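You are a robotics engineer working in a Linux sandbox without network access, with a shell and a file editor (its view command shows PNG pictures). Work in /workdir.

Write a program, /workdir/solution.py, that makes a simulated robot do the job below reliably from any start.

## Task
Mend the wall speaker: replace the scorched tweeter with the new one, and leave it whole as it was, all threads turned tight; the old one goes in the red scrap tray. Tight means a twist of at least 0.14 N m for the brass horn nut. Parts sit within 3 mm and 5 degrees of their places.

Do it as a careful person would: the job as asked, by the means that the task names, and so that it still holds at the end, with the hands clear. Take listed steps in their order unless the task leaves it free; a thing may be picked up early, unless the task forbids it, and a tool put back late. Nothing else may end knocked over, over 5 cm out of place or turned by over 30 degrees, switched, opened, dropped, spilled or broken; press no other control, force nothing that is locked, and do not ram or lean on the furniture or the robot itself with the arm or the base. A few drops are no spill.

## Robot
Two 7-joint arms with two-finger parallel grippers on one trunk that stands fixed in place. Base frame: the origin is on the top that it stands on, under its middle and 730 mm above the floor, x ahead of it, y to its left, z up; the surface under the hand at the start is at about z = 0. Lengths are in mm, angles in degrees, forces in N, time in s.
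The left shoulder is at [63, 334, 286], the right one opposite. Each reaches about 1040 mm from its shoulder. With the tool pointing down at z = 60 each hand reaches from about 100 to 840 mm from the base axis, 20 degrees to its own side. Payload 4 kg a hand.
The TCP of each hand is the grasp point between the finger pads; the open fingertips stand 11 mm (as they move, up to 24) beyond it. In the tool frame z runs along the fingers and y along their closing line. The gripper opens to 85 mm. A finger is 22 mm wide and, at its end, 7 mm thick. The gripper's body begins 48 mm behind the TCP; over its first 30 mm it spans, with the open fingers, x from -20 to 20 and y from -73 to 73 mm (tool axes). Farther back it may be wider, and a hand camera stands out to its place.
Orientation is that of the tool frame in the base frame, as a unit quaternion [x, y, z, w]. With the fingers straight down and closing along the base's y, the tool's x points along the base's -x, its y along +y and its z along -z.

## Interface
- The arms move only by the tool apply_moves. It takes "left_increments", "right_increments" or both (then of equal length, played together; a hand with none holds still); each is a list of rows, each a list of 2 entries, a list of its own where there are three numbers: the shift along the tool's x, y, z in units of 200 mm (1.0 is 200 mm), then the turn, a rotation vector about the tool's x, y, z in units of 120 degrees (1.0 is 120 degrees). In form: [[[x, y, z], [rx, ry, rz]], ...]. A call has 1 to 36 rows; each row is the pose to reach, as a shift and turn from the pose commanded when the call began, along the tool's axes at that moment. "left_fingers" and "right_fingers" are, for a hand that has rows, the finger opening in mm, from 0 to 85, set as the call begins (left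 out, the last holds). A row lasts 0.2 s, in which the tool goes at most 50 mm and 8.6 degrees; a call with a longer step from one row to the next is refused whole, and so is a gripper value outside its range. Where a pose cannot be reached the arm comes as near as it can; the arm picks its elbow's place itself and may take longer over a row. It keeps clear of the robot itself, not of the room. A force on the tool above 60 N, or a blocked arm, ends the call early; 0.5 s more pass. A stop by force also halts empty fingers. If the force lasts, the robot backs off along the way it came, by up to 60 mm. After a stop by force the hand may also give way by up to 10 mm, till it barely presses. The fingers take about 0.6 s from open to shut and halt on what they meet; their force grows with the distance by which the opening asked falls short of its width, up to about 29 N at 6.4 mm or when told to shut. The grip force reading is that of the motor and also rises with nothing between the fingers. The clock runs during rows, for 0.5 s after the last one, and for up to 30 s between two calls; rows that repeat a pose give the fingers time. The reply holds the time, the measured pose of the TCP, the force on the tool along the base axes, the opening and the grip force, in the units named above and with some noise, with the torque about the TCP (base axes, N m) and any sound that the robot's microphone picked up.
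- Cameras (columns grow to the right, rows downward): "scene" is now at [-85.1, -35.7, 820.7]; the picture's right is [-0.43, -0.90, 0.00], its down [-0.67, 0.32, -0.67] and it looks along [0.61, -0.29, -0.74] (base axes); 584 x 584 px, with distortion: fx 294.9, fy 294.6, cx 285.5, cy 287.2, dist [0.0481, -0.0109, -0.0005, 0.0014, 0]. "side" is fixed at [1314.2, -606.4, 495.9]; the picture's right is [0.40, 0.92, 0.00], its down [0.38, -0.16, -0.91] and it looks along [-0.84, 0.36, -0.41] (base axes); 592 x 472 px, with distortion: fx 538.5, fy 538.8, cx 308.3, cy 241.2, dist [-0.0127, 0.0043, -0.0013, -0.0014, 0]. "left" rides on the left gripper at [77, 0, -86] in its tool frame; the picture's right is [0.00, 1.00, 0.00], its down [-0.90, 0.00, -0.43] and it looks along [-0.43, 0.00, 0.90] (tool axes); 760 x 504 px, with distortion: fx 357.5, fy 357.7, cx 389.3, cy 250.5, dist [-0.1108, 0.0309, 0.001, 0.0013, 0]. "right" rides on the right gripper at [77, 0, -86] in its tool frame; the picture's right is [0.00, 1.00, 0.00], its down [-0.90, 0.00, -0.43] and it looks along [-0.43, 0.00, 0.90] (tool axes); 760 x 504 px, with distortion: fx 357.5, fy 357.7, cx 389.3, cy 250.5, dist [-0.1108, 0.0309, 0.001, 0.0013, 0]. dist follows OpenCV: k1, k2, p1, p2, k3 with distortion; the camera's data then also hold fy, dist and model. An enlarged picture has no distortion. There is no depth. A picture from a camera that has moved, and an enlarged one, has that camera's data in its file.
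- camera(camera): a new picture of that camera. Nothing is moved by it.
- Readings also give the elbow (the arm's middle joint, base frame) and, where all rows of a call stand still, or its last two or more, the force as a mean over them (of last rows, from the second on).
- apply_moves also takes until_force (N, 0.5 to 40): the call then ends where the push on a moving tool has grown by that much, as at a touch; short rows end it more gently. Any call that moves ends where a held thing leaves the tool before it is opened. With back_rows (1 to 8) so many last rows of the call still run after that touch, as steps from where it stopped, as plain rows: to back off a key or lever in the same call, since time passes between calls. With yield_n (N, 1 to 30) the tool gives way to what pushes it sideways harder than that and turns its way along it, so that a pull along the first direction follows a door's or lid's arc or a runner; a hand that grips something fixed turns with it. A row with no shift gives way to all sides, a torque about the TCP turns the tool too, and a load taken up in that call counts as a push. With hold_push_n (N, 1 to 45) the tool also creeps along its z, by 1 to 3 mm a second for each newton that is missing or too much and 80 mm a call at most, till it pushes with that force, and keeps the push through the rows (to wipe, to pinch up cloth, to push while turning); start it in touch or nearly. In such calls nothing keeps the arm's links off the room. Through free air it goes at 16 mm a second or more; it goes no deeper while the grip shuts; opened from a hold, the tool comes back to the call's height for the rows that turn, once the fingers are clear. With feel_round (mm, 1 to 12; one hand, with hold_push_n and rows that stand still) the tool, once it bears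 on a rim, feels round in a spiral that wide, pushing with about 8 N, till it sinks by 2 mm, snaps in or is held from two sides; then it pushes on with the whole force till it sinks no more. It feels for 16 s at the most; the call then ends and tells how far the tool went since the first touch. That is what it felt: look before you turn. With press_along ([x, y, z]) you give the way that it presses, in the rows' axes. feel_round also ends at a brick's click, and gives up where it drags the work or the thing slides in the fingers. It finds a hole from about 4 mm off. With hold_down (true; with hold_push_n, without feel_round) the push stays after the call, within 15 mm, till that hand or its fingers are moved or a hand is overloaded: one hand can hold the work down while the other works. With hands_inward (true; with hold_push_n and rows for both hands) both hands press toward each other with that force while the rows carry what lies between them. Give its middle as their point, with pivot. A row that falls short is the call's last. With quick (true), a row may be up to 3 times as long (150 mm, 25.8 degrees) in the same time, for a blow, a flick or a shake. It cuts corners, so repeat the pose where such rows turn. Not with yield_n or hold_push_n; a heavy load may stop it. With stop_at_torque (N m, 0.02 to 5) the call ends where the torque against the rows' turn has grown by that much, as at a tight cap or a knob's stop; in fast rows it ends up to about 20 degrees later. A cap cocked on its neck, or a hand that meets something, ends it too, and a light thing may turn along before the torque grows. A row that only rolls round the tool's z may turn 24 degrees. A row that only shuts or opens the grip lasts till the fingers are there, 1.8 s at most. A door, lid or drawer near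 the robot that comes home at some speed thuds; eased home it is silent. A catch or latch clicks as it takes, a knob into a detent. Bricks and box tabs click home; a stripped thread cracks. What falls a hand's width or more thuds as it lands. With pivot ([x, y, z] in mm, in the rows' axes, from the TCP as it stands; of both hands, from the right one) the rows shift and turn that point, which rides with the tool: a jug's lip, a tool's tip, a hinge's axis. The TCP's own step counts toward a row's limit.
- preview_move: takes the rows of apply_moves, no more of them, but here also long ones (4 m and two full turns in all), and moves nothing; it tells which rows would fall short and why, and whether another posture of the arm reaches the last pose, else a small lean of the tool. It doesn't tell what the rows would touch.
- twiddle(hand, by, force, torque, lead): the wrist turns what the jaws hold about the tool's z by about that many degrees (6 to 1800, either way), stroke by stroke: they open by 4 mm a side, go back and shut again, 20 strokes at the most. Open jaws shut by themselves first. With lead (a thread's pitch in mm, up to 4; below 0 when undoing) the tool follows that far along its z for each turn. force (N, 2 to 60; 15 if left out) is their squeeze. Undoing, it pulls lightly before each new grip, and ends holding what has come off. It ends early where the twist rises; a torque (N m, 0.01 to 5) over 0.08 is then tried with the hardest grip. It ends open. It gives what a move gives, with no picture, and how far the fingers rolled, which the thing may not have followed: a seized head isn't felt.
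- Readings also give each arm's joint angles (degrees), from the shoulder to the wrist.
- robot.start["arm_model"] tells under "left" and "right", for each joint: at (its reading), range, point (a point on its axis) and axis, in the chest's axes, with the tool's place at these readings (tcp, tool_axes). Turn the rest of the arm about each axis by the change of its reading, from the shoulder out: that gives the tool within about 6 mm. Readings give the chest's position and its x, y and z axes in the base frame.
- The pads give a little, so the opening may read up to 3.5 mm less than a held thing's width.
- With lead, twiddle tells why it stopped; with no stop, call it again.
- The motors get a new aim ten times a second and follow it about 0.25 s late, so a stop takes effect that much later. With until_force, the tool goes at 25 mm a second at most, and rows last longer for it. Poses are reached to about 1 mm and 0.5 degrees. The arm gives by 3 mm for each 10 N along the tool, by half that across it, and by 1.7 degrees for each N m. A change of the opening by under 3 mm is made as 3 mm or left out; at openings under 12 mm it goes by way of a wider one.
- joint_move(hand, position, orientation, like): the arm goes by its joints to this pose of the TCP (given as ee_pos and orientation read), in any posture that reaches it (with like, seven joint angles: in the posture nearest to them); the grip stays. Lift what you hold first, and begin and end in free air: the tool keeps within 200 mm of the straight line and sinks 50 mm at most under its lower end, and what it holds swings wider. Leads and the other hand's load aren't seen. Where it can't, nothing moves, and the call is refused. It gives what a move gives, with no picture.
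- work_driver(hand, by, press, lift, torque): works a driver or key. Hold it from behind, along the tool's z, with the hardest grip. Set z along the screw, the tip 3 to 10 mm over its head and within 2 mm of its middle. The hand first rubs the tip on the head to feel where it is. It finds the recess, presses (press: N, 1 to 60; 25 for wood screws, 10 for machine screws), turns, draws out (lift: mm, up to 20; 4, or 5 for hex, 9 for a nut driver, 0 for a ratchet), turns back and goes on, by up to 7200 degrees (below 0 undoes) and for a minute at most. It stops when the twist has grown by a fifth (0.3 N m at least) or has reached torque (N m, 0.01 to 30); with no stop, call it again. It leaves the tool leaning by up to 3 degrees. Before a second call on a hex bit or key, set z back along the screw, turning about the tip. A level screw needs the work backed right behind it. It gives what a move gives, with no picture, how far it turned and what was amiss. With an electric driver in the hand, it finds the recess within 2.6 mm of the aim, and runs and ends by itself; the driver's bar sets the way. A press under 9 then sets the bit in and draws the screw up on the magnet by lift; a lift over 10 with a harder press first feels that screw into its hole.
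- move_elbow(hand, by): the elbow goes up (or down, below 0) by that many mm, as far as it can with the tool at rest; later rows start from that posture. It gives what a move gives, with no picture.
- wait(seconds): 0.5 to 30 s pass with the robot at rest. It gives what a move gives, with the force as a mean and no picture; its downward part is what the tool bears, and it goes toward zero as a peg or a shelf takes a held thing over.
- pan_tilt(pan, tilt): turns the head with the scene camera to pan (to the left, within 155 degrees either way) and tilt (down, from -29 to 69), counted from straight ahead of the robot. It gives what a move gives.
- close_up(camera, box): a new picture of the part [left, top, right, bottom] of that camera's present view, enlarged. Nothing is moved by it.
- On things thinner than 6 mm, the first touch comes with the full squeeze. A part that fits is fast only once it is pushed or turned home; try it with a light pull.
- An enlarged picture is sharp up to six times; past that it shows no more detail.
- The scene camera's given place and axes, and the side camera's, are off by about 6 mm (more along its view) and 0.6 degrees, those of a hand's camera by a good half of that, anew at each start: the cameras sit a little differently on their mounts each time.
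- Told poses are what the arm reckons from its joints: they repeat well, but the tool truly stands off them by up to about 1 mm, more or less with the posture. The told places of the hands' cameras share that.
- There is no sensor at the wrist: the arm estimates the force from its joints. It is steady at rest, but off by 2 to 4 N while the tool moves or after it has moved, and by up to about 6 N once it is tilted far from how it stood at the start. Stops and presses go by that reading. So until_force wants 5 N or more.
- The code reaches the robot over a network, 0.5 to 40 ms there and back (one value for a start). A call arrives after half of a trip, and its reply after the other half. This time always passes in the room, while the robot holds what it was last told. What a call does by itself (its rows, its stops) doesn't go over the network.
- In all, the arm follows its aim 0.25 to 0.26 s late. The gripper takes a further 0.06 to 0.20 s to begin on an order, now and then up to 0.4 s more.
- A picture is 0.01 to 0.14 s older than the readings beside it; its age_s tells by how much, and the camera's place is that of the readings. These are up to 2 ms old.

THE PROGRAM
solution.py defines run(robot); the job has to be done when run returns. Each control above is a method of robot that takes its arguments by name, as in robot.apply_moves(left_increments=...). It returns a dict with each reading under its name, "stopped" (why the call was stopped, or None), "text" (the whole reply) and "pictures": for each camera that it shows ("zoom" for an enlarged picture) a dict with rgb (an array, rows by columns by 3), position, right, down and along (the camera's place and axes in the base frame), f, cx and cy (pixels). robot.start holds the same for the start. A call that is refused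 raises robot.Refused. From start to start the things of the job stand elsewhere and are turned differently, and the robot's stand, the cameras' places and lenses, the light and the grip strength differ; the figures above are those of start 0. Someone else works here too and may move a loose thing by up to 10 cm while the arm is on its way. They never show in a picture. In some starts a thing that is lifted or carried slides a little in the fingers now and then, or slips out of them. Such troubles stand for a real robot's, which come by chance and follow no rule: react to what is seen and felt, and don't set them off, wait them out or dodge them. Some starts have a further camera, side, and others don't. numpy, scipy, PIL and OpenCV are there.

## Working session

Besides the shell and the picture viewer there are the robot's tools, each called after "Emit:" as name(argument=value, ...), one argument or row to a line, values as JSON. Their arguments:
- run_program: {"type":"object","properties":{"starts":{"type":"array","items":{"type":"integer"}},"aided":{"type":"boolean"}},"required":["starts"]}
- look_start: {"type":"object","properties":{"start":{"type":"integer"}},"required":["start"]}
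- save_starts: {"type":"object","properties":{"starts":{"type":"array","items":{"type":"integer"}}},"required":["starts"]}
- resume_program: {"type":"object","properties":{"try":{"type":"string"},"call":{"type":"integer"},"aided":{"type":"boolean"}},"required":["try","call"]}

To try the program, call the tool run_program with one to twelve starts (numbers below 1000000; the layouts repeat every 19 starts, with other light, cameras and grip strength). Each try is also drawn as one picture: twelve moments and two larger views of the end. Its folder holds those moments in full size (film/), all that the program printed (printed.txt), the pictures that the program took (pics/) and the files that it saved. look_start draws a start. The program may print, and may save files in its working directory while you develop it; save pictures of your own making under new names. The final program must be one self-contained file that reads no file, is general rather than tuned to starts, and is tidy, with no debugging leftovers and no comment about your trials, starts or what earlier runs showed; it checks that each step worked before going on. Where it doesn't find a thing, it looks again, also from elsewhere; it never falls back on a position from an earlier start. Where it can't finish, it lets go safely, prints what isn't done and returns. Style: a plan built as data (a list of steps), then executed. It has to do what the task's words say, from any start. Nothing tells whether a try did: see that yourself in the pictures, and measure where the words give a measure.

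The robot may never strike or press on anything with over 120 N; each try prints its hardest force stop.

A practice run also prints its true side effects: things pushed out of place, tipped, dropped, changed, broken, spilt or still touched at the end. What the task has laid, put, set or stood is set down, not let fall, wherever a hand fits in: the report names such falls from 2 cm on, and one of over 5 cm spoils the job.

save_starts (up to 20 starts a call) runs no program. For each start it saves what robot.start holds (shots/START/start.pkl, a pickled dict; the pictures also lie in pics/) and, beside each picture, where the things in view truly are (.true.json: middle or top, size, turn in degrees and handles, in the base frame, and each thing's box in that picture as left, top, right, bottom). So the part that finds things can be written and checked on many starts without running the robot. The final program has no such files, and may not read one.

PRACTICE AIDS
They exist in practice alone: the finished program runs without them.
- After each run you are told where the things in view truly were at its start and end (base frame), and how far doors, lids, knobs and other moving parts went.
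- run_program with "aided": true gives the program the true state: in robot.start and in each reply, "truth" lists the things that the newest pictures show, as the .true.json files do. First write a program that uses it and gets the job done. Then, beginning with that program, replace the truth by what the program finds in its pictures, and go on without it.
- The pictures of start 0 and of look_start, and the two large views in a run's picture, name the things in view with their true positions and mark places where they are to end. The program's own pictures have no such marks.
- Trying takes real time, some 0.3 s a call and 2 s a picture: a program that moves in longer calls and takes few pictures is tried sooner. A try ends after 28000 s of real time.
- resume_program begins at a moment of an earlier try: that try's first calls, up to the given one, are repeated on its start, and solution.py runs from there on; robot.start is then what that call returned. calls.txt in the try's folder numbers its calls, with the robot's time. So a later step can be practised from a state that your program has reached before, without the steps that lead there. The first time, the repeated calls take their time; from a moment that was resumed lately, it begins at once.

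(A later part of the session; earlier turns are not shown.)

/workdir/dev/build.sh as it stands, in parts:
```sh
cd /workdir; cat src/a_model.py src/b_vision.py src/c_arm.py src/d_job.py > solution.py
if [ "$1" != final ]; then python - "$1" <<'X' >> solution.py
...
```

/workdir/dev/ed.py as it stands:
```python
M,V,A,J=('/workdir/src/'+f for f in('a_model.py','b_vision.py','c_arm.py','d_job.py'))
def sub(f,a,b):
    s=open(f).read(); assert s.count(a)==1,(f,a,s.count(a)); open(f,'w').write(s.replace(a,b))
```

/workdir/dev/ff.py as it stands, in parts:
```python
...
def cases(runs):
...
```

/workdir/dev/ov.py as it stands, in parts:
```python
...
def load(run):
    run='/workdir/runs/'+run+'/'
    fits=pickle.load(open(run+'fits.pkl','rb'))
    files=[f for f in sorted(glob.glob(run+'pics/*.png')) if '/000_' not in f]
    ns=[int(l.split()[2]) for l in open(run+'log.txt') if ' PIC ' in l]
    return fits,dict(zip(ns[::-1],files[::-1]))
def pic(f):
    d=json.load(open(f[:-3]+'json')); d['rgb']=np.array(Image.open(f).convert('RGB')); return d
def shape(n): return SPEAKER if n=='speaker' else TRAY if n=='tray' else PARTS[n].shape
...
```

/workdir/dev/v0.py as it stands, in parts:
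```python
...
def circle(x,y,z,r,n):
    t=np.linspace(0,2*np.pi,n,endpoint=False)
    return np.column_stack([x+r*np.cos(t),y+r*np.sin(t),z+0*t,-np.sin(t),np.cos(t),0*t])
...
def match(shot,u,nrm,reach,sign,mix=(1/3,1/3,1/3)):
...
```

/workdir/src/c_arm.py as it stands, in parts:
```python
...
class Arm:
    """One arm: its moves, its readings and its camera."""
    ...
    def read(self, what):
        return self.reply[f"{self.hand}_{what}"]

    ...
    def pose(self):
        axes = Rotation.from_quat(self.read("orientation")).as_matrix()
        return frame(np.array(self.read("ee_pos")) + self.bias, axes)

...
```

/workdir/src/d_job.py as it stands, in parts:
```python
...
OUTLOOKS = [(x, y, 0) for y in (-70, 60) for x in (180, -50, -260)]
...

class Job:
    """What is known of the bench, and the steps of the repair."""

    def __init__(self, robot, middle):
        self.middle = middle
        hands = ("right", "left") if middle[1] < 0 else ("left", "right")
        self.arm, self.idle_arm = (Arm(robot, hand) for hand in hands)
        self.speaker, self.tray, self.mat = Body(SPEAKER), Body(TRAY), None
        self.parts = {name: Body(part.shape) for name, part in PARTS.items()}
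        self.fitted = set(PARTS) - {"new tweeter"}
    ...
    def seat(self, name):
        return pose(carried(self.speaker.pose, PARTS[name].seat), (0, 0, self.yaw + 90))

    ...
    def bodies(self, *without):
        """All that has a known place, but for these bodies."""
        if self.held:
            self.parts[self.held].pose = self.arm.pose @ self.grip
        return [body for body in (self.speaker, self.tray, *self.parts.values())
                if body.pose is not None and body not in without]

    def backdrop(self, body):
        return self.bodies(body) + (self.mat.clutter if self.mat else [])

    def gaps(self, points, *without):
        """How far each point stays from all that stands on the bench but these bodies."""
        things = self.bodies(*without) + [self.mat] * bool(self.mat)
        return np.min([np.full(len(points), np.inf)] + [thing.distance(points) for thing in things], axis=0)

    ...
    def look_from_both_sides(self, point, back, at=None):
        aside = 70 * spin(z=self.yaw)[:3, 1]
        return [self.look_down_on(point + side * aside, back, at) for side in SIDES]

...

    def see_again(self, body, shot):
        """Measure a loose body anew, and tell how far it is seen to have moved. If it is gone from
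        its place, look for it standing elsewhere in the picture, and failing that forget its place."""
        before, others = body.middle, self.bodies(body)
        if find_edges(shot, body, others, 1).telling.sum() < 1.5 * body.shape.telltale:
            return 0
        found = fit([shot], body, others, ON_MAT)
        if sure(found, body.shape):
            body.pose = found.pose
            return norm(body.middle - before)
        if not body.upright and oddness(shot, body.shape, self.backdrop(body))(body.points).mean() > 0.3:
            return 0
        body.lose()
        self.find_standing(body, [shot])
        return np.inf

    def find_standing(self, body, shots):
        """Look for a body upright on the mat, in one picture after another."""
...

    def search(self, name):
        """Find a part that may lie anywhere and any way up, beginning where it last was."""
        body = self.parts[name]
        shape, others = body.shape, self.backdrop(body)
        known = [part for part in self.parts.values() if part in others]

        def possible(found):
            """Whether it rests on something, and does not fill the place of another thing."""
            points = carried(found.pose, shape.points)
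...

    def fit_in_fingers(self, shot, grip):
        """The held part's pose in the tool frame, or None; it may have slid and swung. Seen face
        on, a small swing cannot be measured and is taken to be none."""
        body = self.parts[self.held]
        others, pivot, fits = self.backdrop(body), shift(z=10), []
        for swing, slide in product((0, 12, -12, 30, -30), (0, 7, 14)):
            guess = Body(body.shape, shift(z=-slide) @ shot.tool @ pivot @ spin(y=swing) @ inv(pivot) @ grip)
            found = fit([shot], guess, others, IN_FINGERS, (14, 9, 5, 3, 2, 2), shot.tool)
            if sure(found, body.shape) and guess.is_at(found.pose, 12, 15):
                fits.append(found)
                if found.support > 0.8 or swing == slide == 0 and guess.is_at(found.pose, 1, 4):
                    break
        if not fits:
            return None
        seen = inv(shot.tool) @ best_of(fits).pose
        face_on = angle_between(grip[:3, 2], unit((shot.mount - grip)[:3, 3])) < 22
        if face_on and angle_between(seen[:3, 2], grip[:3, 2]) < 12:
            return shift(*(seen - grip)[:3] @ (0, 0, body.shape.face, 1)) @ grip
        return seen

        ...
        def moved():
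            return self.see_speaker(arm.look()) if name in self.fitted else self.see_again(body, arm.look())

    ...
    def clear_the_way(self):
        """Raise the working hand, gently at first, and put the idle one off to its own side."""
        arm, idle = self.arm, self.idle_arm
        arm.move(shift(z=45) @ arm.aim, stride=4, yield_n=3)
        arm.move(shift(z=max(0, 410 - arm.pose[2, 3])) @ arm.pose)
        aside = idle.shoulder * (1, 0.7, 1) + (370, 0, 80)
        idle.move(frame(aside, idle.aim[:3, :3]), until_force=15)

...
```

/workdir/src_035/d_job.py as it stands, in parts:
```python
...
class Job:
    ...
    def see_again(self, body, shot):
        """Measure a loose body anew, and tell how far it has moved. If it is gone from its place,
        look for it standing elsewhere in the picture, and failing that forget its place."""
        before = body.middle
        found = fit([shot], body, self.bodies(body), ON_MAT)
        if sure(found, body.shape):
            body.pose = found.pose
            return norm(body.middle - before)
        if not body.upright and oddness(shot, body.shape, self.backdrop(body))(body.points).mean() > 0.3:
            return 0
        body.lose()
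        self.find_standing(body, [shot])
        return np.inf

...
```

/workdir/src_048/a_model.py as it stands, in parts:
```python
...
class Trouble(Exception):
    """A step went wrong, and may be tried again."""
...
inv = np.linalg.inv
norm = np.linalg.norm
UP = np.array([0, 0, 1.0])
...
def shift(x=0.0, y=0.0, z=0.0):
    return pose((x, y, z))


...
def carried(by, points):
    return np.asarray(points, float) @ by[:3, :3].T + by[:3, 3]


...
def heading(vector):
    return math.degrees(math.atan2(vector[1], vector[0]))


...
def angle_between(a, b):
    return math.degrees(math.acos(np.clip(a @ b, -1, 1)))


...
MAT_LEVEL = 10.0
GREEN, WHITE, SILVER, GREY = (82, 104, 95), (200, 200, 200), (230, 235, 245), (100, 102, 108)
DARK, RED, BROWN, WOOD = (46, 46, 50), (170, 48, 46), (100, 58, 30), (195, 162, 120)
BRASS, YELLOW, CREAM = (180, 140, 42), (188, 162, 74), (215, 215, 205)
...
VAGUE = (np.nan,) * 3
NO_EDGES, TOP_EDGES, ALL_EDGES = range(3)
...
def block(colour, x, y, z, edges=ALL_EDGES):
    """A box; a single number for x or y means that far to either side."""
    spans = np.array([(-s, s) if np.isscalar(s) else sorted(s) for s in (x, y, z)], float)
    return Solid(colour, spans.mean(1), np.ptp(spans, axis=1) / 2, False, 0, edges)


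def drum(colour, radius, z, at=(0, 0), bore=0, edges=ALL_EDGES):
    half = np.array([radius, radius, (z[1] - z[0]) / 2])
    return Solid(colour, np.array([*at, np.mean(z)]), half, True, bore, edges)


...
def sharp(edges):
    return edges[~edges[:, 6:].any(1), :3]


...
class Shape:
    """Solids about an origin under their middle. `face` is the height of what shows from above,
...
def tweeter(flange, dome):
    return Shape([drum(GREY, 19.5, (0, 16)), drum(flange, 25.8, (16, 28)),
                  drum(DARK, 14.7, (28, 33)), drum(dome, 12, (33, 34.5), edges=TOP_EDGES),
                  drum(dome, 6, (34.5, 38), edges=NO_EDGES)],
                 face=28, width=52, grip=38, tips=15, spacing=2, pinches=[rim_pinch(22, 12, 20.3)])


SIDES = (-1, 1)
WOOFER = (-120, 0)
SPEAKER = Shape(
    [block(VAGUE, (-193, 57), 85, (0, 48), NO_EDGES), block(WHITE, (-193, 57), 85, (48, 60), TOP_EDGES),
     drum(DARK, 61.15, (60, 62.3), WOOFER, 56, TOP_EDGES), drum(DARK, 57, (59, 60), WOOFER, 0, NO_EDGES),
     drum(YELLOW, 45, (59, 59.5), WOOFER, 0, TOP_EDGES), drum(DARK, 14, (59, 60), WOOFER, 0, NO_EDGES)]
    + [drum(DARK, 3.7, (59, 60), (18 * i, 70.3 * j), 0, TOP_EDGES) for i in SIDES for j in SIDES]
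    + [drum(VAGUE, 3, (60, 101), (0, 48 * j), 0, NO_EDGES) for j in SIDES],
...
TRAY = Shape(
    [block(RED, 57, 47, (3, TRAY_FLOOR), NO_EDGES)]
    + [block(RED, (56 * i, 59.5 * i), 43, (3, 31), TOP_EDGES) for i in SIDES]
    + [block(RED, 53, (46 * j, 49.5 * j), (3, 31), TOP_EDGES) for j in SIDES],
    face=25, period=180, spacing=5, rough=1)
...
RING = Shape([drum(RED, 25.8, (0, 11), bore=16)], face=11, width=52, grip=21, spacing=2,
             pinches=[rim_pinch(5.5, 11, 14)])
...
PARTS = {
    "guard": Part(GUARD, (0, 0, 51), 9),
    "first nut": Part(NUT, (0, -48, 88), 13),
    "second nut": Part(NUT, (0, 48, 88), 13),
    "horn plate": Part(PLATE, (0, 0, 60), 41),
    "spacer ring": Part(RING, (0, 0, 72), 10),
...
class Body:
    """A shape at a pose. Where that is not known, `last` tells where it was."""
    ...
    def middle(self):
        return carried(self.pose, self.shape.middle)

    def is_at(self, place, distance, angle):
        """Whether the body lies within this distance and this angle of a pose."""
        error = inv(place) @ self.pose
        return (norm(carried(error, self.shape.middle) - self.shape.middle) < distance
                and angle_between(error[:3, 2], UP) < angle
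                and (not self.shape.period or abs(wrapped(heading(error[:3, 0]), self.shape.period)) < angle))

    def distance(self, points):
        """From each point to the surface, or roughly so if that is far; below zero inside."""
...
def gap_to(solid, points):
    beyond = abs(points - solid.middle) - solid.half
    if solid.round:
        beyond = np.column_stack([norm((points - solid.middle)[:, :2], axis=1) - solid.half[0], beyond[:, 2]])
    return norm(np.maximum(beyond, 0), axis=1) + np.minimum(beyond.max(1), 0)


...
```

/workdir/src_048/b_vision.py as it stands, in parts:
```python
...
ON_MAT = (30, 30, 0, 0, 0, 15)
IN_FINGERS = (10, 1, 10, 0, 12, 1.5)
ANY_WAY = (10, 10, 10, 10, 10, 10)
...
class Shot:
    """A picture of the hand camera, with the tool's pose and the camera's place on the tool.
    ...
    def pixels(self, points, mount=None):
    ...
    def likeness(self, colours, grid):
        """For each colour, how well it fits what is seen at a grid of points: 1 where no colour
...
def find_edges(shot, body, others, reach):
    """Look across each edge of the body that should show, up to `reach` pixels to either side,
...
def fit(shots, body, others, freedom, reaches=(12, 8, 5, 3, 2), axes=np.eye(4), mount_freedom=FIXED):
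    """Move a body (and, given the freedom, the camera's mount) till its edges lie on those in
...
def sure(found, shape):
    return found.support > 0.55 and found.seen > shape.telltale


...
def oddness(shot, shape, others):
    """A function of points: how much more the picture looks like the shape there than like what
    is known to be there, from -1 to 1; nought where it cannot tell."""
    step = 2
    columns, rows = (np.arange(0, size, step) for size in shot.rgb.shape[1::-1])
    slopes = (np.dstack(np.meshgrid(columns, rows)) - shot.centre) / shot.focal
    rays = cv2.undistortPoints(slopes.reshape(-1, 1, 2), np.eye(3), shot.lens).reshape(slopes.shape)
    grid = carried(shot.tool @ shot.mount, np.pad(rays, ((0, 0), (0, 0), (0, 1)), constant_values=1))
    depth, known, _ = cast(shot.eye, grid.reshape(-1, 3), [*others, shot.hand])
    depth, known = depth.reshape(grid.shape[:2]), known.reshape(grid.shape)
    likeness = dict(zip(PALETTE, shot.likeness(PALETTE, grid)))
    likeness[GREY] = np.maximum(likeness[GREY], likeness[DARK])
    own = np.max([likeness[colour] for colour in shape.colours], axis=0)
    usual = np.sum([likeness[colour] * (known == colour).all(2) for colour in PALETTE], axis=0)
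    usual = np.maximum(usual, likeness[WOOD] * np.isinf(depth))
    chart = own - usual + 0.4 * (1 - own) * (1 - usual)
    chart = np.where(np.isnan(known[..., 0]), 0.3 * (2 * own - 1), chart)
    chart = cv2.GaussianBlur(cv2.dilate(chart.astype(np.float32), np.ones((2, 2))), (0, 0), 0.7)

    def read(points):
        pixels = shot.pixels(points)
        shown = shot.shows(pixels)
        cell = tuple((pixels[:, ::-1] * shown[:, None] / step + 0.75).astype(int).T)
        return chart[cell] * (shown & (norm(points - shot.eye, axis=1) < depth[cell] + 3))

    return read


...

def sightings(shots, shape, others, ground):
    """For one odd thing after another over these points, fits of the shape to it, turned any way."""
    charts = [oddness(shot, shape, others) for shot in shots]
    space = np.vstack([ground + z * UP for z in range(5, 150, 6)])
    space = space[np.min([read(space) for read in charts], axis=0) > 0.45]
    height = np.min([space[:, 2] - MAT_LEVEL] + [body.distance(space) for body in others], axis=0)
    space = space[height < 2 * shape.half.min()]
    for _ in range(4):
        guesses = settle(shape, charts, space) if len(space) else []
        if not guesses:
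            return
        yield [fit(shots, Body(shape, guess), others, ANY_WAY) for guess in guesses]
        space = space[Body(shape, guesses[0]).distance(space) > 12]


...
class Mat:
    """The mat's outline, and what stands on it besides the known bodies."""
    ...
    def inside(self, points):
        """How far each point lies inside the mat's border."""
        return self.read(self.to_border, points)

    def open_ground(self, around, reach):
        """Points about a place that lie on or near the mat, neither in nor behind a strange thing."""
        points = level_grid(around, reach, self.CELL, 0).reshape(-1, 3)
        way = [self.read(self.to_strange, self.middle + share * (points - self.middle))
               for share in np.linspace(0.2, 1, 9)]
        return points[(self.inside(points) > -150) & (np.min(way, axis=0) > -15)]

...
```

View /workdir/pics/ov.png

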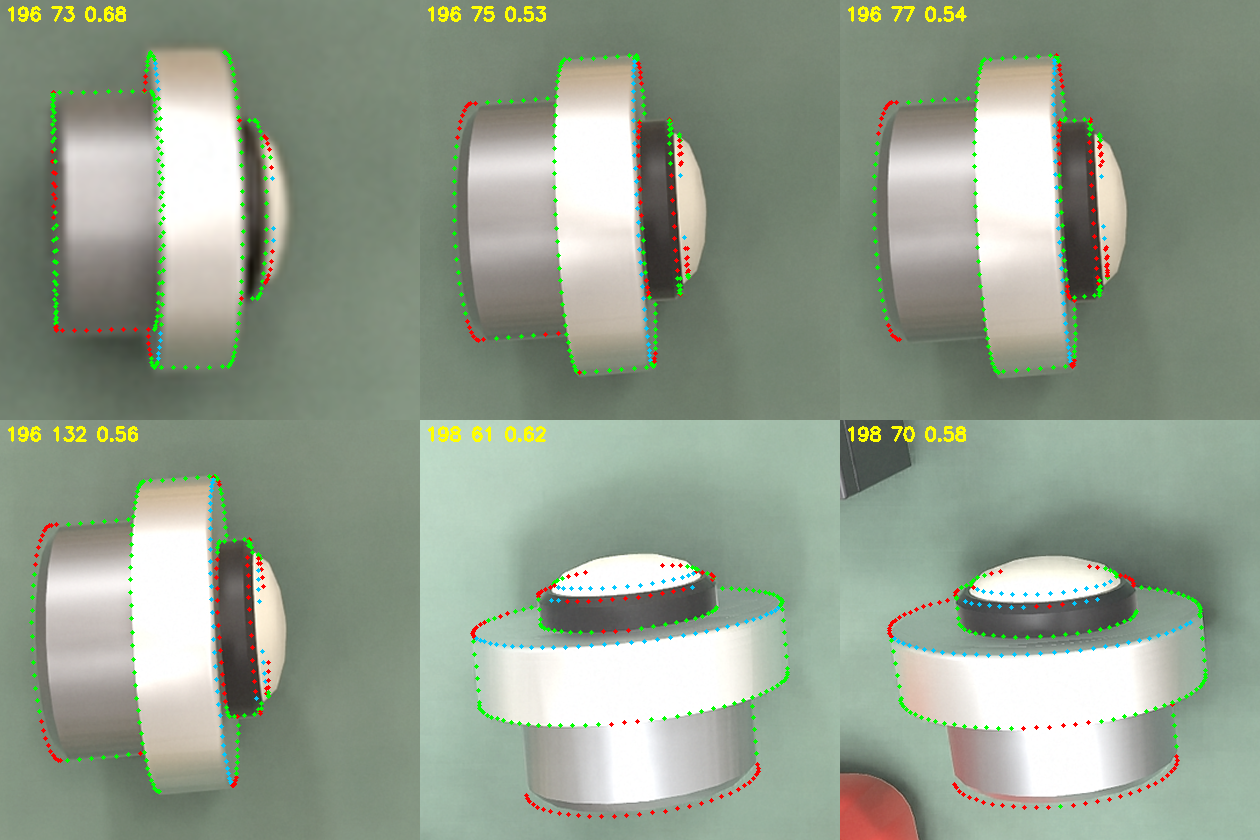

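```bash
cd /workdir; python - <<'X'
import glob,re,numpy as np
for f in sorted(glob.glob('runs/0[34]*/log.txt')):
    L=open(f).read().split('\n'); 
    if not any('=== step 1 ' in l for l in L): continue
    last=None; out=[]; slips=sum('slipped' in l and l.startswith('!') for l in L)+sum('PRACTICE' in l for l in L)
    for i,l in enumerate(L):
        m=re.match(r'> approach (.*)',l)
        if m:
            if last==m.group(1) and not any(x.startswith(('> close_on','> recover')) for x in L[li:i]): out.append((last,'search' if L[i+1].startswith('> search') else 'again'))
            last=m.group(1); li=i
    if out and not slips: print(f[5:-8],out)
X
ls runs/0[34]*/log.txt | wc -l
```

```text
032_start112 [('horn plate', 'search')]
032_start116 [('horn plate', 'again')]
035_start122 [('second nut', 'again')]
035_start123 [('horn plate', 'search')]
048_start177 [('new tweeter', 'search')]
105
```

```bash
cd /workdir; cat > dev/tw.py <<'X'
# support of tweeter model variants on logged pictures
import sys,random
exec(open('/workdir/dev/ff.py').read().split("if __name__")[0])
from multiprocessing import Pool
def variant(k,flange,dome):
    if k==0: return tweeter(flange,dome)
    ch,cz,dr,dz=V[k]
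    return Shape([drum(VAGUE,18,(0,ch),edges=NO_EDGES),drum(GREY,19.5,(ch,16)),drum(flange,25.8,(16,28)),drum(DARK,14.7,(28,cz)),
       drum(dome,dr,(cz,dz),edges=TOP_EDGES),drum(dome,10,(dz,35.5),edges=NO_EDGES),drum(dome,6,(35.5,38),edges=NO_EDGES)],face=28,width=52,grip=38,tips=15,spacing=2)
V={1:(1.5,33,12.3,33.3),2:(1.5,32.5,12.5,33),3:(2,32.5,12.5,33.5),4:(1,32,12.5,33)}
def work(c):
    run,name,ns,f,kind=c; fits,files=load(run)
    shots=[Shot(pic(files[n]),f['mount'],f['balance'],round(f['opening'])) for n in ns]; others=[Body(shape(a),p) for a,p in f['others']]
    out=[]
    for k in [0,*V]:
        sh=variant(k,*((SILVER,CREAM) if name[0]=='n' else (BROWN,DARK)))
        r=fit(shots,Body(sh,f['pose']),others,f['freedom'],(5,3,2,2),f['axes']); out.append((r.support,norm((r.pose-f['pose'])[:3]@(0,0,28,1))))
    return name,kind,out
if __name__=='__main__':
    import os
    runs=[r for r in sorted(os.listdir('runs')) if r[:3] in('045','046','047','048','049') and os.path.exists(f'runs/{r}/fits.pkl')]
    C=[]
    for run,name,a,b,fs,files,txt in cases(runs):
        f=max(fs,key=lambda f:f['support']); t=angle_between(f['pose'][:3,2],UP)
        if 'tweeter' in name and a in files and (float(txt.split('low')[1])<15 or t<3): C.append((run,name,(a,b),f,'lying' if 50<t<130 else 'down' if t>130 else 'seat' if f['pose'][2,3]>40 else 'up'))
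    random.seed(0)
    for run in runs[-22:]:
        fits,files=load(run)
        for name in('new tweeter','old tweeter'):
            for fr,kind in((ON_MAT,'mat'),(IN_FINGERS,'held'),((3,0.3,10,10,10,5),'check')):
                fs=[f for f in fits if f['name']==name and tuple(f['freedom'])==fr and f['support']>.45 and f['pic']>8 and f['pic'] in files]
                if fs: f=random.choice(fs); C.append((run,name,(f['pic'],),f,kind))
    R=Pool(8).map(work,C)
    for key in sorted({r[:2] for r in R}):
        a=np.array([r[2] for r in R if r[:2]==key]); print(key,len(a),'mean',a[:,:,0].mean(0).round(2),'min',a[:,:,0].min(0).round(2),'move',a[:,:,1].mean(0).round(1))
X
nproc; time OMP_NUM_THREADS=1 python dev/tw.py
```

```text
2Traceback (most recent call last):
  File "/workdir/dev/tw.py", line 3, in <module>
    exec(open('/workdir/dev/ff.py').read().split("if __name__")[0])
    ~~~~^^^^^^^^^^^^^^^^^^^^^^^^^^^^^^^^^^^^^^^^^^^^^^^^^^^^^^^^^^^
  File "<string>", line 3
    exec(open('/workdir/dev/ov.py').read().split("
                                                 ^
SyntaxError: unterminated string literal (detected at line 3)

real	0m0.030s
user	0m0.018s
sys	0m0.009s
```

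```bash
cd /workdir; sed -i 's/^exec(open(.\/workdir\/dev\/ff.py.).*/exec(open("\/workdir\/dev\/ff.py").read().rsplit("if __name__",1)[0])/; s/Pool(8)/Pool(2)/' dev/tw.py; time OMP_NUM_THREADS=1 python dev/tw.py
```

```text
('new tweeter', 'check') 20 mean [0.8  0.89 0.88 0.89 0.89] min [0.74 0.83 0.82 0.82 0.82] move [0.1 0.2 0.3 0.2 0.4]
('new tweeter', 'down') 6 mean [0.79 0.86 0.86 0.9  0.83] min [0.76 0.84 0.84 0.87 0.79] move [0.3 0.7 0.7 0.8 0.5]
('new tweeter', 'held') 22 mean [0.74 0.87 0.91 0.94 0.89] min [0.54 0.77 0.77 0.72 0.52] move [0.  0.6 0.8 0.8 0.8]
('new tweeter', 'lying') 12 mean [0.64 0.75 0.72 0.72 0.65] min [0.52 0.43 0.42 0.46 0.45] move [0.5 0.4 0.5 0.7 0.6]
('new tweeter', 'mat') 22 mean [0.82 0.91 0.93 0.93 0.92] min [0.58 0.62 0.64 0.67 0.59] move [0.  0.  0.  0.  0.1]
('new tweeter', 'seat') 7 mean [0.72 0.74 0.75 0.76 0.74] min [0.67 0.69 0.7  0.71 0.69] move [0.  0.2 0.7 0.5 0.9]
('new tweeter', 'up') 8 mean [0.88 0.93 0.95 0.95 0.94] min [0.83 0.91 0.92 0.92 0.92] move [0.  0.  0.3 0.2 0.4]
('old tweeter', 'held') 22 mean [0.9  0.91 0.91 0.91 0.75] min [0.83 0.87 0.88 0.89 0.71] move [0.  0.  0.4 0.3 0.4]
('old tweeter', 'mat') 22 mean [0.95 0.95 0.95 0.95 0.95] min [0.44 0.44 0.44 0.44 0.42] move [0.  0.  0.1 0.1 0.2]
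('old tweeter', 'seat') 2 mean [0.95 0.94 0.91 0.91 0.86] min [0.93 0.91 0.87 0.87 0.82] move [0.  0.  0.2 0.2 0.4]
('old tweeter', 'up') 2 mean [0.8  0.82 0.82 0.83 0.81] min [0.79 0.8  0.79 0.79 0.78] move [0.  0.  0.2 0.2 0.3]
real	0m40.963s
user	1m16.784s
sys	0m0.601s
```

```bash
cd /workdir; cp -r src src_049; python - <<'X'
exec(open('dev/ed.py').read())
sub(M,'''    return Shape([drum(GREY, 19.5, (0, 16)), drum(flange, 25.8, (16, 28)),
                  drum(DARK, 14.7, (28, 33)), drum(dome, 12, (33, 34.5), edges=TOP_EDGES),
                  drum(dome, 6, (34.5, 38), edges=NO_EDGES)],
''','''    return Shape([drum(VAGUE, 18, (0, 2), edges=NO_EDGES), drum(GREY, 19.5, (2, 16)), drum(flange, 25.8, (16, 28)),
                  drum(DARK, 14.7, (28, 32.5)), drum(dome, 12.5, (32.5, 33.5), edges=TOP_EDGES),
                  drum(dome, 10, (33.5, 35.5), edges=NO_EDGES), drum(dome, 6, (35.5, 38), edges=NO_EDGES)],
''')
sub(M,'''WOOFER = (-120, 0)
''','''WOOFER = (-120, 0)
HOLE = drum(VAGUE, 22, (40, 61))
''')
sub(V,'''def sightings(shots, shape, others, ground):
    """For one odd thing after another over these points, fits of the shape to it, turned any way."""
    charts = [oddness(shot, shape, others) for shot in shots]
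''','''def sightings(shots, charts, shape, others, ground):
    """For one odd thing after another over these points, fits of the shape to it, turned any way."""
''')
s=open('src/d_job.py').read()
a=s.index('    def search(self, name):'); b=s.index('    def fit_in_fingers')
s=s[:a]+'''    def review(self, shots):
        """Measure anew the loose things that show in these pictures; they may have been moved."""
        for body in self.bodies(self.speaker, *map(self.parts.get, self.fitted)):
            views = [shot for shot in shots if self.should_show(body, shot)]
            if views:
                found = fit(views, body, self.backdrop(body), ON_MAT, (20, 12, 8, 5, 3, 2))
                if sure(found, body.shape) and found.support > 0.7:
                    body.pose = found.pose
                elif body.upright and found.support < 0.4:
                    self.find_standing(body, views)

    def search(self, name):
        """Find a part that may lie anywhere and any way up, beginning where it last was."""
        body = self.parts[name]
        for place in (body.last * (1, 1, 0), *carried(self.speaker.pose, OUTLOOKS)):
            for lead in Clues(self, name, self.look_from_both_sides(place, 250)).leads(place):
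                close = self.look_from_both_sides(lead.middle, 110 + body.shape.radius, lead.points)
                found = Clues(self, name, close).confirm(lead)
                if found:
                    return self.settle_at(name, found.pose, close)
        raise Trouble(f"the {name} is not to be seen")

    def settle_at(self, name, place, shots):
        """Note where a part was found, exactly so if that is its seat or upright on the mat."""
        body = self.parts[name]
        body.pose = place @ RING.rests[3] if body.shape is RING and place[2, 2] < 0 else place
        if body.is_at(self.seat(name), 2.5, 4):
            self.fitted.add(name)
            body.pose = self.seat(name)
        elif body.upright and abs(body.pose[2, 3] - MAT_LEVEL) < 3:
            body.pose = pose((*body.middle[:2], MAT_LEVEL), (0, 0, heading(body.pose[:3, 0])))
            body.pose = fit(shots, body, self.backdrop(body), ON_MAT).pose

'''+s[b:]
s=s.replace('''class Job:
''','''class Clues:
    """What a pair of pictures tells about a lost part."""

    def __init__(self, job, name, shots):
        job.review(shots)
        self.job, self.name, self.shots, self.shape = job, name, shots, PARTS[name].shape
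        self.others = job.backdrop(job.parts[name])
        self.charts = [oddness(shot, self.shape, self.others) for shot in shots]

    def sightings(self, around, reach):
        return sightings(self.shots, self.charts, self.shape, self.others, self.job.mat.open_ground(around, reach))

    def standing_out(self, found):
        return np.mean([read(carried(found.pose, self.shape.points)) for read in self.charts])

    def possible(self, found, leeway):
        """Whether the part would rest on something there, and not fill the place of another thing."""
        job, mat, points = self.job, self.job.mat, carried(found.pose, self.shape.points)
        known = [part for part in job.parts.values() if part in self.others]
        if (any((part.distance(points) < 2.5).mean() > 0.75 for part in known)
                or (mat.read(mat.to_strange, points) < 0).mean() > 0.5):
            return False
        above = points[:, 2] - MAT_LEVEL * (mat.inside(points) > 0)
        sunk = (above < -leeway) & (abs(mat.inside(points)) > 10)
        return not sunk.any() and min(above.min(), job.gaps(points).min()) < 8 + leeway

    def phantom(self, found):
        """Whether it is sunk into something, away from its seat, and does not stand out."""
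        job, body = self.job, Body(self.shape, found.pose)
        in_hole = gap_to(HOLE, carried(inv(job.speaker.pose), body.points)) < 0
        return (job.gaps(body.points[~in_hole]).min(initial=0) < -2.5 and self.standing_out(found) < 0.35
                and not body.is_at(job.seat(self.name), 9, 15))

    def likeliest(self, fits, leeway):
        """The best fit at each distinct place, best first."""
        chosen = []
        for found in sorted(fits, key=lambda found: -found.seen * found.support * (0.5 + self.standing_out(found))):
            near = any(Body(self.shape, found.pose).is_at(other.pose, self.shape.width, 181) for other in chosen)
            if found.support > 0.35 and not near and self.possible(found, leeway):
                chosen.append(found)
        return chosen

    def leads(self, place):
        """What may be the part: the clear sightings first, then the doubtful ones."""
        seated = [fit(self.shots, Body(self.shape, self.job.seat(self.name) @ shift(z=height)), self.others, ANY_WAY)
                  for height in (0, PARTS[self.name].entry)]
        doubtful = []
        for fits in chain([seated], self.sightings(place, 260)):
            for found in self.likeliest(fits, 10):
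                if sure(found, self.shape) and (fits is seated or self.standing_out(found) > 0.15):
                    yield Body(self.shape, found.pose)
                elif fits is not seated:
                    doubtful.append(found)
        yield from (Body(self.shape, found.pose) for found in self.likeliest(doubtful, 10)[:3])

    def confirm(self, lead):
        """The part's fit where a lead points, if it is truly there."""
        fits = next(self.sightings(lead.middle, self.shape.radius + 20), [])
        for found in self.likeliest([*fits, fit(self.shots, lead, self.others, ANY_WAY)], 4):
            if sure(found, self.shape) and not self.phantom(found):
                return found
        return None


class Job:
''')
s=s.replace('''    def see_again(self, body, shot):''','''    def should_show(self, body, shot):
        return find_edges(shot, body, self.bodies(body), 1).telling.sum() > 1.5 * body.shape.telltale

    def see_again(self, body, shot):''')
s=s.replace('''        before, others = body.middle, self.bodies(body)
        if find_edges(shot, body, others, 1).telling.sum() < 1.5 * body.shape.telltale:
            return 0
        found = fit([shot], body, others, ON_MAT)
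''','''        before = body.middle
        if not self.should_show(body, shot):
            return 0
        found = fit([shot], body, self.bodies(body), ON_MAT)
''')
s=s.replace("aside = idle.shoulder * (1, 0.7, 1) + (370, 0, 80)","aside = idle.shoulder + (370, 0, 80)")
open('src/d_job.py','w').write(s)
X
cat > dev/sr.py <<'X'
# replay logged searches offline: first lead of the wide pair, and the verdict on each close pair
import sys,os,time,glob,re
exec(open('/workdir/dev/ov.py').read().split("if __name__")[0])
exec(open('/workdir/src/c_arm.py').read()+open('/workdir/src/d_job.py').read())
np.set_printoptions(suppress=True,precision=0)
from multiprocessing import Pool
def restore(f):
    d=pickle.load(open(f,'rb')); self=Job.__new__(Job); self.__dict__.update(d['rest']); self.held=None
    self.arm=Arm.__new__(Arm); self.arm.__dict__.update(d['arm'])
    self.speaker,self.tray=Body(SPEAKER,d['speaker']),Body(TRAY,d['tray']); self.parts={n:Body(PARTS[n].shape,p) for n,p in d['parts'].items()}
    for n,p in d.get('last',{}).items(): self.parts[n].last=p
    self.mat=Mat.__new__(Mat); self.mat.middle=d['speaker'][:3,3]; self.mat.__dict__.update(d['mat']); self.mat.clutter=[Body(Shape([block(VAGUE,h[0],h[1],(-1,0),NO_EDGES)]),p) for h,p in self.mat.clutter]
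    return self,d
def searches(run):
    L=open(f'runs/{run}/log.txt').read().split('\n'); out=[]; call=0
    for i,l in enumerate(L):
        m=re.match(r'  c(\d+) ',l)
        if m: call=int(m.group(1))
        if l.startswith('> search'):
            f=glob.glob(f'runs/{run}/srch_*_c{call}.pkl'); pics=[]; res=None
            for x in L[i+1:]:
                if ' PIC ' in x: pics.append((int(x.split()[2]),float(x.split()[4])))
                if x.startswith('      found'): res=np.array(x.split('[')[1].split()[:3],float); break
                if x.startswith('!'): break
            if f and len(pics)>=4: out.append((run,l[9:],f[0],pics,res))
    return out
def work(c):
    run,name,f,pics,res=c; t0=time.process_time()
    job,d=restore(f); fits,files=load(run); B=job.speaker.pose.copy(); B[2,3]=0
    S=lambda b:carried(inv(B),b.middle)
    shots=lambda k:[Shot(pic(files[n]),job.arm.mount,job.arm.balance,85) for n,_ in pics[k:k+2]]
    before={n:b.middle for n,b in [*job.parts.items(),('tray',job.tray)] if b.pose is not None}
    cl=Clues(job,name,shots(0)); lead=next(cl.leads(job.parts[name].last*(1,1,0)),None)
    txt='%s %s %-10s p%-3d n%-3d was %s lead %s'%(run[:3],run[9:],name[:10],pics[0][0],len(pics),res,None if lead is None else S(lead))
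    ok=lead is not None and res is not None and norm(S(lead)-res)<15
    if res is not None:
        k=len(pics)-2; fs=[x for x in fits if x['pic']==pics[k][0] and shape(x['name']) is shape(name) and tuple(x['freedom'])==ANY_WAY]
        cl=Clues(job,name,shots(k)); found=cl.confirm(lead if ok else Body(shape(name),fs[-1]['guess']))
        txt+=' -> '+('None' if not found else '%s t%d s%.2f o%.2f'%(S(Body(shape(name),found.pose)),angle_between(found.pose[:3,2],UP),found.support,cl.standing_out(found)))
        ok=ok and found is not None and norm(S(Body(shape(name),found.pose))-res)<4
    mv={n:int(norm(b.middle-before[n])) for n,b in [*job.parts.items(),('tray',job.tray)] if n in before and norm(b.middle-before[n])>3}
    return ok and not mv,txt+(' moved %s'%mv if mv else '')+' %ds'%(time.process_time()-t0)
if __name__=='__main__':
    C=[c for r in sys.argv[1:] for c in searches(r)]; n=0
    for ok,txt in Pool(2).imap(work,C):
        n+=ok
        if not ok: print(txt,flush=True)
    print(n,'of',len(C),'same')
X
time OMP_NUM_THREADS=1 python dev/sr.py 049_start196 049_start191 049_start190
```

```text
049 196 second nut p43  n6   was [  -2. -119.   33.] lead None -> None 6s
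049 196 new tweete p73  n16  was [146. -15.  69.] lead [-342.  -71.   34.] -> None moved {'guard': 53} 16s
049 196 new tweete p98  n36  was [-341.  -71.   36.] lead [-86.  71.  86.] -> [-341.  -70.   36.] t93 s0.62 o0.59 moved {'guard': 62} 45s
049 196 new tweete p139 n68  was None lead [134. -52.  40.] 34s
049 196 new tweete p208 n54  was [141.  23.  77.] lead [139. -61.  70.] -> None moved {'guard': 57} 39s
049 196 new tweete p266 n16  was [144. -44.  65.] lead [ 218. -112.   36.] -> None moved {'guard': 62} 32s
049 191 new tweete p62  n58  was None lead [-3. -0. 82.] 4s
049 191 new tweete p121 n58  was None lead [-3. -0. 82.] 4s
049 191 new tweete p180 n62  was None lead [-3.  0. 82.] 4s
049 191 new tweete p243 n58  was None lead [-3.  0. 82.] 4s
049 190 guard      p22  n4   was [ 254. -115.   39.] lead [ 254. -115.   38.] -> [ 254. -115.   39.] t90 s0.64 o0.50 moved {'tray': 11} 18s
049 190 second nut p112 n4   was [120.  70.  22.] lead [121.  72.  22.] -> [120.  70.  22.] t0 s0.97 o0.47 moved {'tray': 3} 9s
049 190 second nut p118 n4   was [106.   8.  20.] lead [106.   5.  20.] -> [106.   8.  20.] t73 s0.98 o0.61 moved {'tray': 3} 11s
049 190 guard      p140 n4   was None lead [ 492. -231.   44.] moved {'tray': 6} 6s
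7 of 21 same
real	2m55.915s
user	5m43.405s
sys	0m2.682s
```

```bash
cd /workdir; cat > dev/sr1.py <<'X'
exec(open('/workdir/dev/sr.py').read().rsplit("if __name__",1)[0])
np.set_printoptions(precision=1)
run=sys.argv[1]; p=int(sys.argv[2]); k=int(sys.argv[3]) if len(sys.argv)>3 else 0
run,name,f,pics,res=next(c for c in searches(run) if c[3][0][0]==p)
job,d=restore(f); fits,files=load(run); B=job.speaker.pose.copy(); B[2,3]=0; S=lambda b:carried(inv(B),b.middle)
shots=[Shot(pic(files[n]),job.arm.mount,job.arm.balance,85) for n,_ in pics[k:k+2]]
_f=fit; LOG=[1]
def fit(shots,body,others,freedom,*a,**kw):
    r=_f(shots,body,others,freedom,*a,**kw)
    if freedom==ON_MAT: print('  review',[n for n,b in [*job.parts.items(),('tray',job.tray)] if b.shape is body.shape][0],len(shots),S(body),S(Body(body.shape,r.pose)),'%.2f'%r.support,r.seen)
    return r
cl=Clues(job,name,shots); sh=cl.shape
for i,fs in enumerate(cl.sightings(job.parts[name].last*(1,1,0),260)):
    print('batch',i,len(fs))
    for r in sorted(fs,key=lambda r:-r.seen*r.support*(.5+cl.standing_out(r)))[:5]:
        b=Body(sh,r.pose); print('   ',S(b),'t%d'%angle_between(r.pose[:3,2],UP),'low %.0f'%b.points[:,2].min(),'s%.2f'%r.support,r.seen,'o%.2f'%cl.standing_out(r),cl.possible(r,10))
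ims=[]
for s in shots:
    im=np.ascontiguousarray(np.clip(s.rgb[:,:,::-1],0,255).astype(np.uint8))
    for b in job.bodies(): 
        for x in s.pixels(carried(b.pose,sharp(b.shape.edges))): cv2.circle(im,tuple(int(v) for v in np.clip(x,-9,2000)),0,(255,0,255),-1)
    ims.append(im)
cv2.imwrite('pics/ov.png',np.hstack(ims))
X
OMP_NUM_THREADS=1 python dev/sr1.py 049_start196 43 & OMP_NUM_THREADS=1 python dev/sr1.py 049_start196 139 > /tmp/o2; wait; cat /tmp/o2
```

```text
  review tray 2 [241.5  46.8  27. ] [241.8  46.6  27. ] 0.93 103
  review guard 2 [109.   49.1  47.1] [109.1  49.   47.1] 0.81 240
  review first nut 2 [  -1.1 -118.6   21.7] [  -0.7 -119.2   21.7] 0.93 148
  review tray 2 [241.6  45.8  27. ] [241.4  47.6  27. ] 0.96 94
  review guard 1 [108.9  49.3  47.2] [120.8  42.7  47.2] 0.47 76
  review first nut 2 [  -1.1 -118.5   21.7] [  -0.6 -119.2   21.7] 0.96 104
  review first nut 2 [  -1.6 -118.8   33. ] [  -1.1 -119.6   32.9] 0.56 83
  review horn plate 2 [ 306.1 -110.1   29.5] [ 306.5 -109.9   29.5] 0.86 406
  review spacer ring 2 [  88.7 -120.2   15.5] [  89.  -120.4   15.5] 0.92 269
  review old tweeter 2 [241.8  46.   33. ] [241.3  46.5  33. ] 0.82 310
batch 0 30
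    [131.1 -40.6  29.3] t116 low 2 s0.39 157 o0.66 True
    [138.4 -49.3  72.7] t156 low 53 s0.41 131 o0.71 True
    [130.3 -51.7  65.8] t138 low 42 s0.40 115 o0.79 True
    [127.9 -58.7  69.5] t114 low 42 s0.36 117 o0.80 True
    [143.  -63.8  75.1] t115 low 48 s0.31 119 o0.80 True
batch 1 30
    [138.5 -59.5  83.6] t121 low 57 s0.36 119 o0.79 True
    [142.3 -51.8  76.1] t159 low 56 s0.42 101 o0.75 True
    [139.8 -67.5  74.7] t16 low 51 s0.32 131 o0.78 True
    [138.5 -71.7  72.9] t21 low 49 s0.31 134 o0.77 False
    [131.7 -32.9  13.4] t115 low -14 s0.40 128 o0.48 False
batch 2 30
    [134.1 -51.7  40.3] t65 low 16 s0.43 163 o0.69 True
    [125.2 -57.5  52.5] t65 low 28 s0.43 153 o0.67 True
    [134.9 -58.2  68.8] t114 low 42 s0.38 131 o0.83 True
    [138.2 -60.3  73.6] t114 low 46 s0.36 124 o0.83 True
    [130.7 -54.1  72.7] t136 low 48 s0.41 114 o0.77 True
batch 3 30
    [134.1 -52.8  81. ] t160 low 61 s0.46 151 o0.69 True
    [134.2 -51.   77.2] t161 low 57 s0.43 135 o0.70 True
    [150.  -72.8  92.6] t96 low 66 s0.40 146 o0.64 False
    [129.9 -55.1  62. ] t114 low 35 s0.38 131 o0.81 True
    [133.9 -50.5  76.9] t168 low 57 s0.45 112 o0.73 True
```

```bash
cd /workdir; python - <<'X'
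exec(open('dev/ed.py').read())
sub(V,'''    likeness[GREY] = np.maximum(likeness[GREY], likeness[DARK])
''','''    for colour, shade in ((GREY, DARK), (BRASS, YELLOW)):
        likeness[colour] = np.maximum(likeness[colour], likeness[shade])
''')
sub(J,"elif body.upright and found.support < 0.4:","elif body.upright:")
X
OMP_NUM_THREADS=1 python dev/sr1.py 049_start196 43 | grep -v review | head -8 & OMP_NUM_THREADS=1 python dev/sr1.py 049_start196 208 > /tmp/o2; wait; grep -E 'guard|batch|^    ' /tmp/o2 | head -24
```

```text
batch 0 19
    [226.4 -29.6  19.6] t92 low 9 s0.71 159 o0.28 True
    [226.4 -29.8  19.7] t91 low 9 s0.68 151 o0.27 True
    [226.4 -29.7  19.8] t92 low 9 s0.68 150 o0.27 True
    [226.1 -28.8  17.9] t76 low 8 s0.54 143 o0.23 True
    [225.  -26.2  13.5] t49 low 1 s0.51 109 o0.36 True
  review guard 1 [109.   49.2  47.2] [123.   43.6  47.2] 0.56 111
  review guard 1 [137.3  -2.6  47.2] [137.8  -6.2  47.2] 0.70 140
  review guard 1 [ 36.4 218.5  47.2] [ 34.  208.4  47.2] 0.22 38
  review guard 1 [141.  203.9  47.2] [142.9 202.8  47.2] 0.41 68
  review guard 1 [ 24.9 173.3  47.2] [ 25.2 163.5  47.2] 0.29 40
  review guard 1 [ 56.1 176.   47.2] [ 58.8 170.2  47.2] 0.14 30
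  review guard 1 [124.3 249.2  47.2] [123.3 275.6  47.2] 0.40 72
batch 0 30
    [ 224.9 -112.3   35.2] t93 low 9 s0.60 201 o0.64 True
    [ 224.9 -112.3   35.3] t93 low 9 s0.60 200 o0.64 True
    [ 221.  -112.3   35.1] t81 low 9 s0.39 159 o0.54 True
    [ 221.  -112.3   35.2] t81 low 9 s0.39 145 o0.53 True
    [ 221.6 -109.4   34.9] t80 low 9 s0.34 141 o0.54 True
batch 1 30
    [234.9   1.1  29.7] t116 low 3 s0.47 161 o0.01 True
    [230.8 -14.   55.2] t117 low 28 s0.44 179 o-0.04 True
    [242.8 -13.2  54.2] t117 low 27 s0.49 194 o-0.13 True
    [243.2 -24.7  45.3] t69 low 20 s0.41 144 o-0.07 True
    [232.1 -21.3  33.9] t41 low 8 s0.29 112 o0.25 True
batch 2 15
    [ 223.8 -111.9   34. ] t55 low 8 s0.32 132 o0.64 True
    [ 222.1 -110.1   28.5] t85 low 3 s0.26 99 o0.56 True
    [ 221.9 -106.8   20.9] t91 low -5 s0.26 87 o0.50 False
    [231.  -22.9  36.5] t42 low 10 s0.26 101 o0.23 True
```

View /workdir/pics/ov.png

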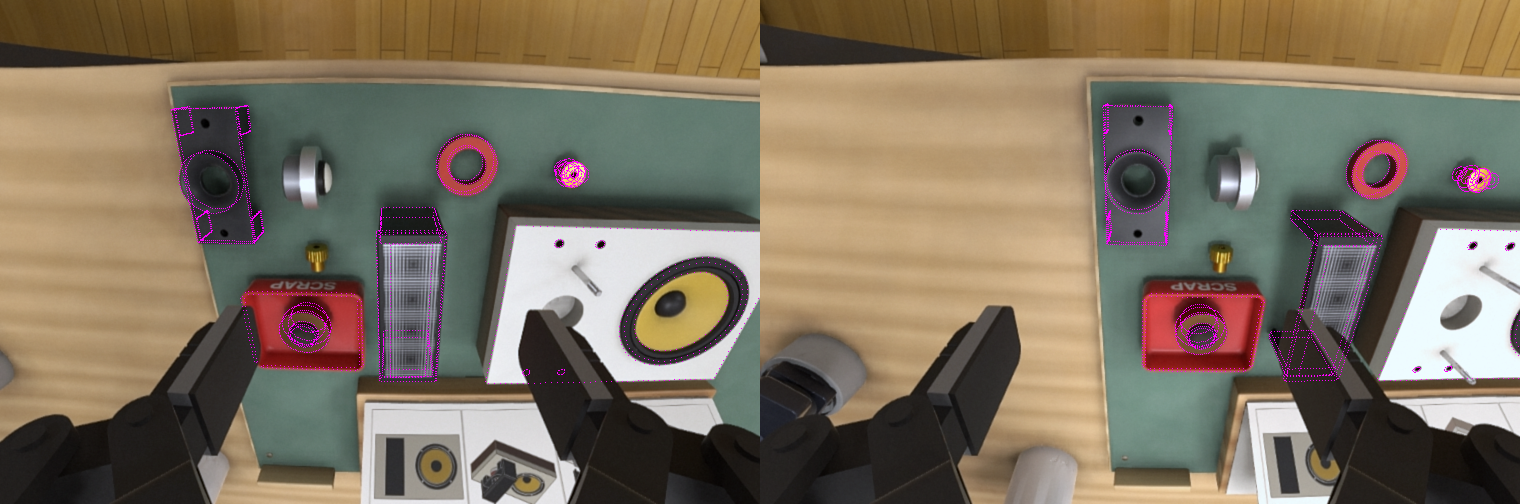

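```bash
cd /workdir; R=$(for r in $(ls runs | grep -E '^04[3-9]_'); do [ -f runs/$r/fits.pkl ] && grep -q '=== step 1 ' runs/$r/log.txt && echo $r; done | grep -vE '049_start19[016]|^046'); echo $R | wc -w; OMP_NUM_THREADS=1 timeout 570 python dev/sr.py $R 2>&1 | cut -c1-170
```

```text
32
047 169 new tweete p51  n4   was [ 0.  0. 73.] lead [-0. -0. 72.] -> [-0. -0. 73.] t2 s0.76 o0.13 moved {'tray': 3} 15s
047 170 new tweete p57  n4   was [ 0.  0. 73.] lead [-1.  0. 72.] -> [-1. -0. 73.] t2 s0.73 o0.15 moved {'tray': 3} 15s
047 172 old tweete p42  n4   was [147.  32.  29.] lead [147.  32.  29.] -> [147.  32.  28.] t0 s0.97 o0.81 moved {'tray': 21} 24s
047 173 new tweete p49  n22  was None lead None 3s
047 173 new tweete p72  n24  was None lead None 2s
047 173 new tweete p97  n20  was None lead None 2s
047 173 new tweete p118 n28  was None lead None 2s
047 174 first nut  p18  n6   was [  -1. -120.   22.] lead None -> [  -1. -120.   22.] t0 s0.89 o0.50 35s
047 175 new tweete p51  n4   was [ 0.  0. 73.] lead [-1.  0. 73.] -> [-1.  0. 73.] t2 s0.75 o0.13 moved {'tray': 4} 15s
048 181 first nut  p28  n4   was [   0. -120.   22.] lead None -> [  -0. -120.   22.] t0 s0.93 o0.50 36s
048 183 new tweete p52  n4   was [ 0.  0. 73.] lead [ 0. -0. 73.] -> [ 1. -1. 74.] t3 s0.72 o0.15 moved {'tray': 3} 15s
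048 184 spacer rin p57  n4   was [  72. -126.   16.] lead [  73. -125.   16.] -> [  73. -126.   16.] t1 s1.00 o0.66 moved {'tray': 3} 10s
048 186 new tweete p50  n4   was [-281.    4.   29.] lead [-281.    4.   29.] -> [-281.    4.   29.] t0 s0.92 o0.83 moved {'tray': 3} 21s
049 188 second nut p98  n4   was [ -0.  48. 116.] lead [ -0.  48. 116.] -> [ -0.  48. 116.] t0 s0.97 o0.62 moved {'tray': 3} 9s
049 189 first nut  p28  n4   was [ -0. -47. 116.] lead [ -0. -48. 116.] -> [ -0. -47. 116.] t0 s0.97 o0.72 moved {'tray': 16} 8s
049 189 second nut p43  n4   was [  0.  48. 116.] lead [  0.  48. 116.] -> [  0.  48. 116.] t0 s0.98 o0.65 moved {'tray': 13} 9s
049 189 old tweete p73  n4   was [242.  27.  37.] lead [241.  27.  37.] -> [241.  27.  37.] t14 s0.93 o0.88 moved {'tray': 23} 22s
049 189 second nut p110 n4   was [ 24. -97.  22.] lead None -> [ 24. -97.  21.] t179 s0.94 o0.76 33s
049 189 second nut p119 n4   was [ 156. -100.   22.] lead None -> [ 156. -100.   22.] t179 s0.95 o0.83 moved {'tray': 22} 35s
049 189 second nut p128 n4   was [ 283. -114.   21.] lead None -> [ 283. -114.   21.] t89 s0.83 o0.47 moved {'tray': 22} 33s
049 192 guard      p133 n22  was [249. -99.  38.] lead [248. -99.  36.] -> None 22s
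049 193 spacer rin p57  n4   was [  74. -122.   16.] lead [  74. -121.   15.] -> [  74. -121.   16.] t179 s0.83 o0.74 moved {'tray': 3} 12s
049 194 guard      p13  n4   was [243. -81.  47.] lead [244. -81.  46.] -> [242. -81.  47.] t1 s0.88 o0.71 moved {'tray': 4} 15s
049 194 first nut  p82  n4   was [ -0. -48. 116.] lead [ -0. -47. 115.] -> [ -0. -48. 116.] t1 s0.93 o0.70 moved {'tray': 7} 8s
049 197 guard      p13  n4   was [246. -78.  47.] lead [247. -78.  47.] -> [245. -78.  47.] t2 s0.91 o0.59 moved {'tray': 13} 23s
049 197 first nut  p28  n4   was [  -2. -117.   22.] lead None -> [  -2. -117.   22.] t1 s0.96 o0.53 35s
049 198 spacer rin p37  n4   was [  74. -123.   16.] lead [  74. -124.   16.] -> [  74. -123.   15.] t0 s1.00 o0.57 moved {'tray': 3} 13s
049 198 horn plate p100 n4   was [ 199. -118.   30.] lead [ 199. -118.   30.] -> [ 199. -118.   30.] t0 s0.87 o0.24 moved {'guard': 25} 34s
049 199 horn plate p91  n4   was [  95. -116.   30.] lead [  95. -116.   30.] -> [  95. -116.   30.] t0 s0.82 o0.52 moved {'tray': 5} 34s
049 199 first nut  p107 n6   was [  -3. -118.   22.] lead None -> [  -3. -118.   22.] t0 s0.96 o0.46 37s
25 of 55 same
```

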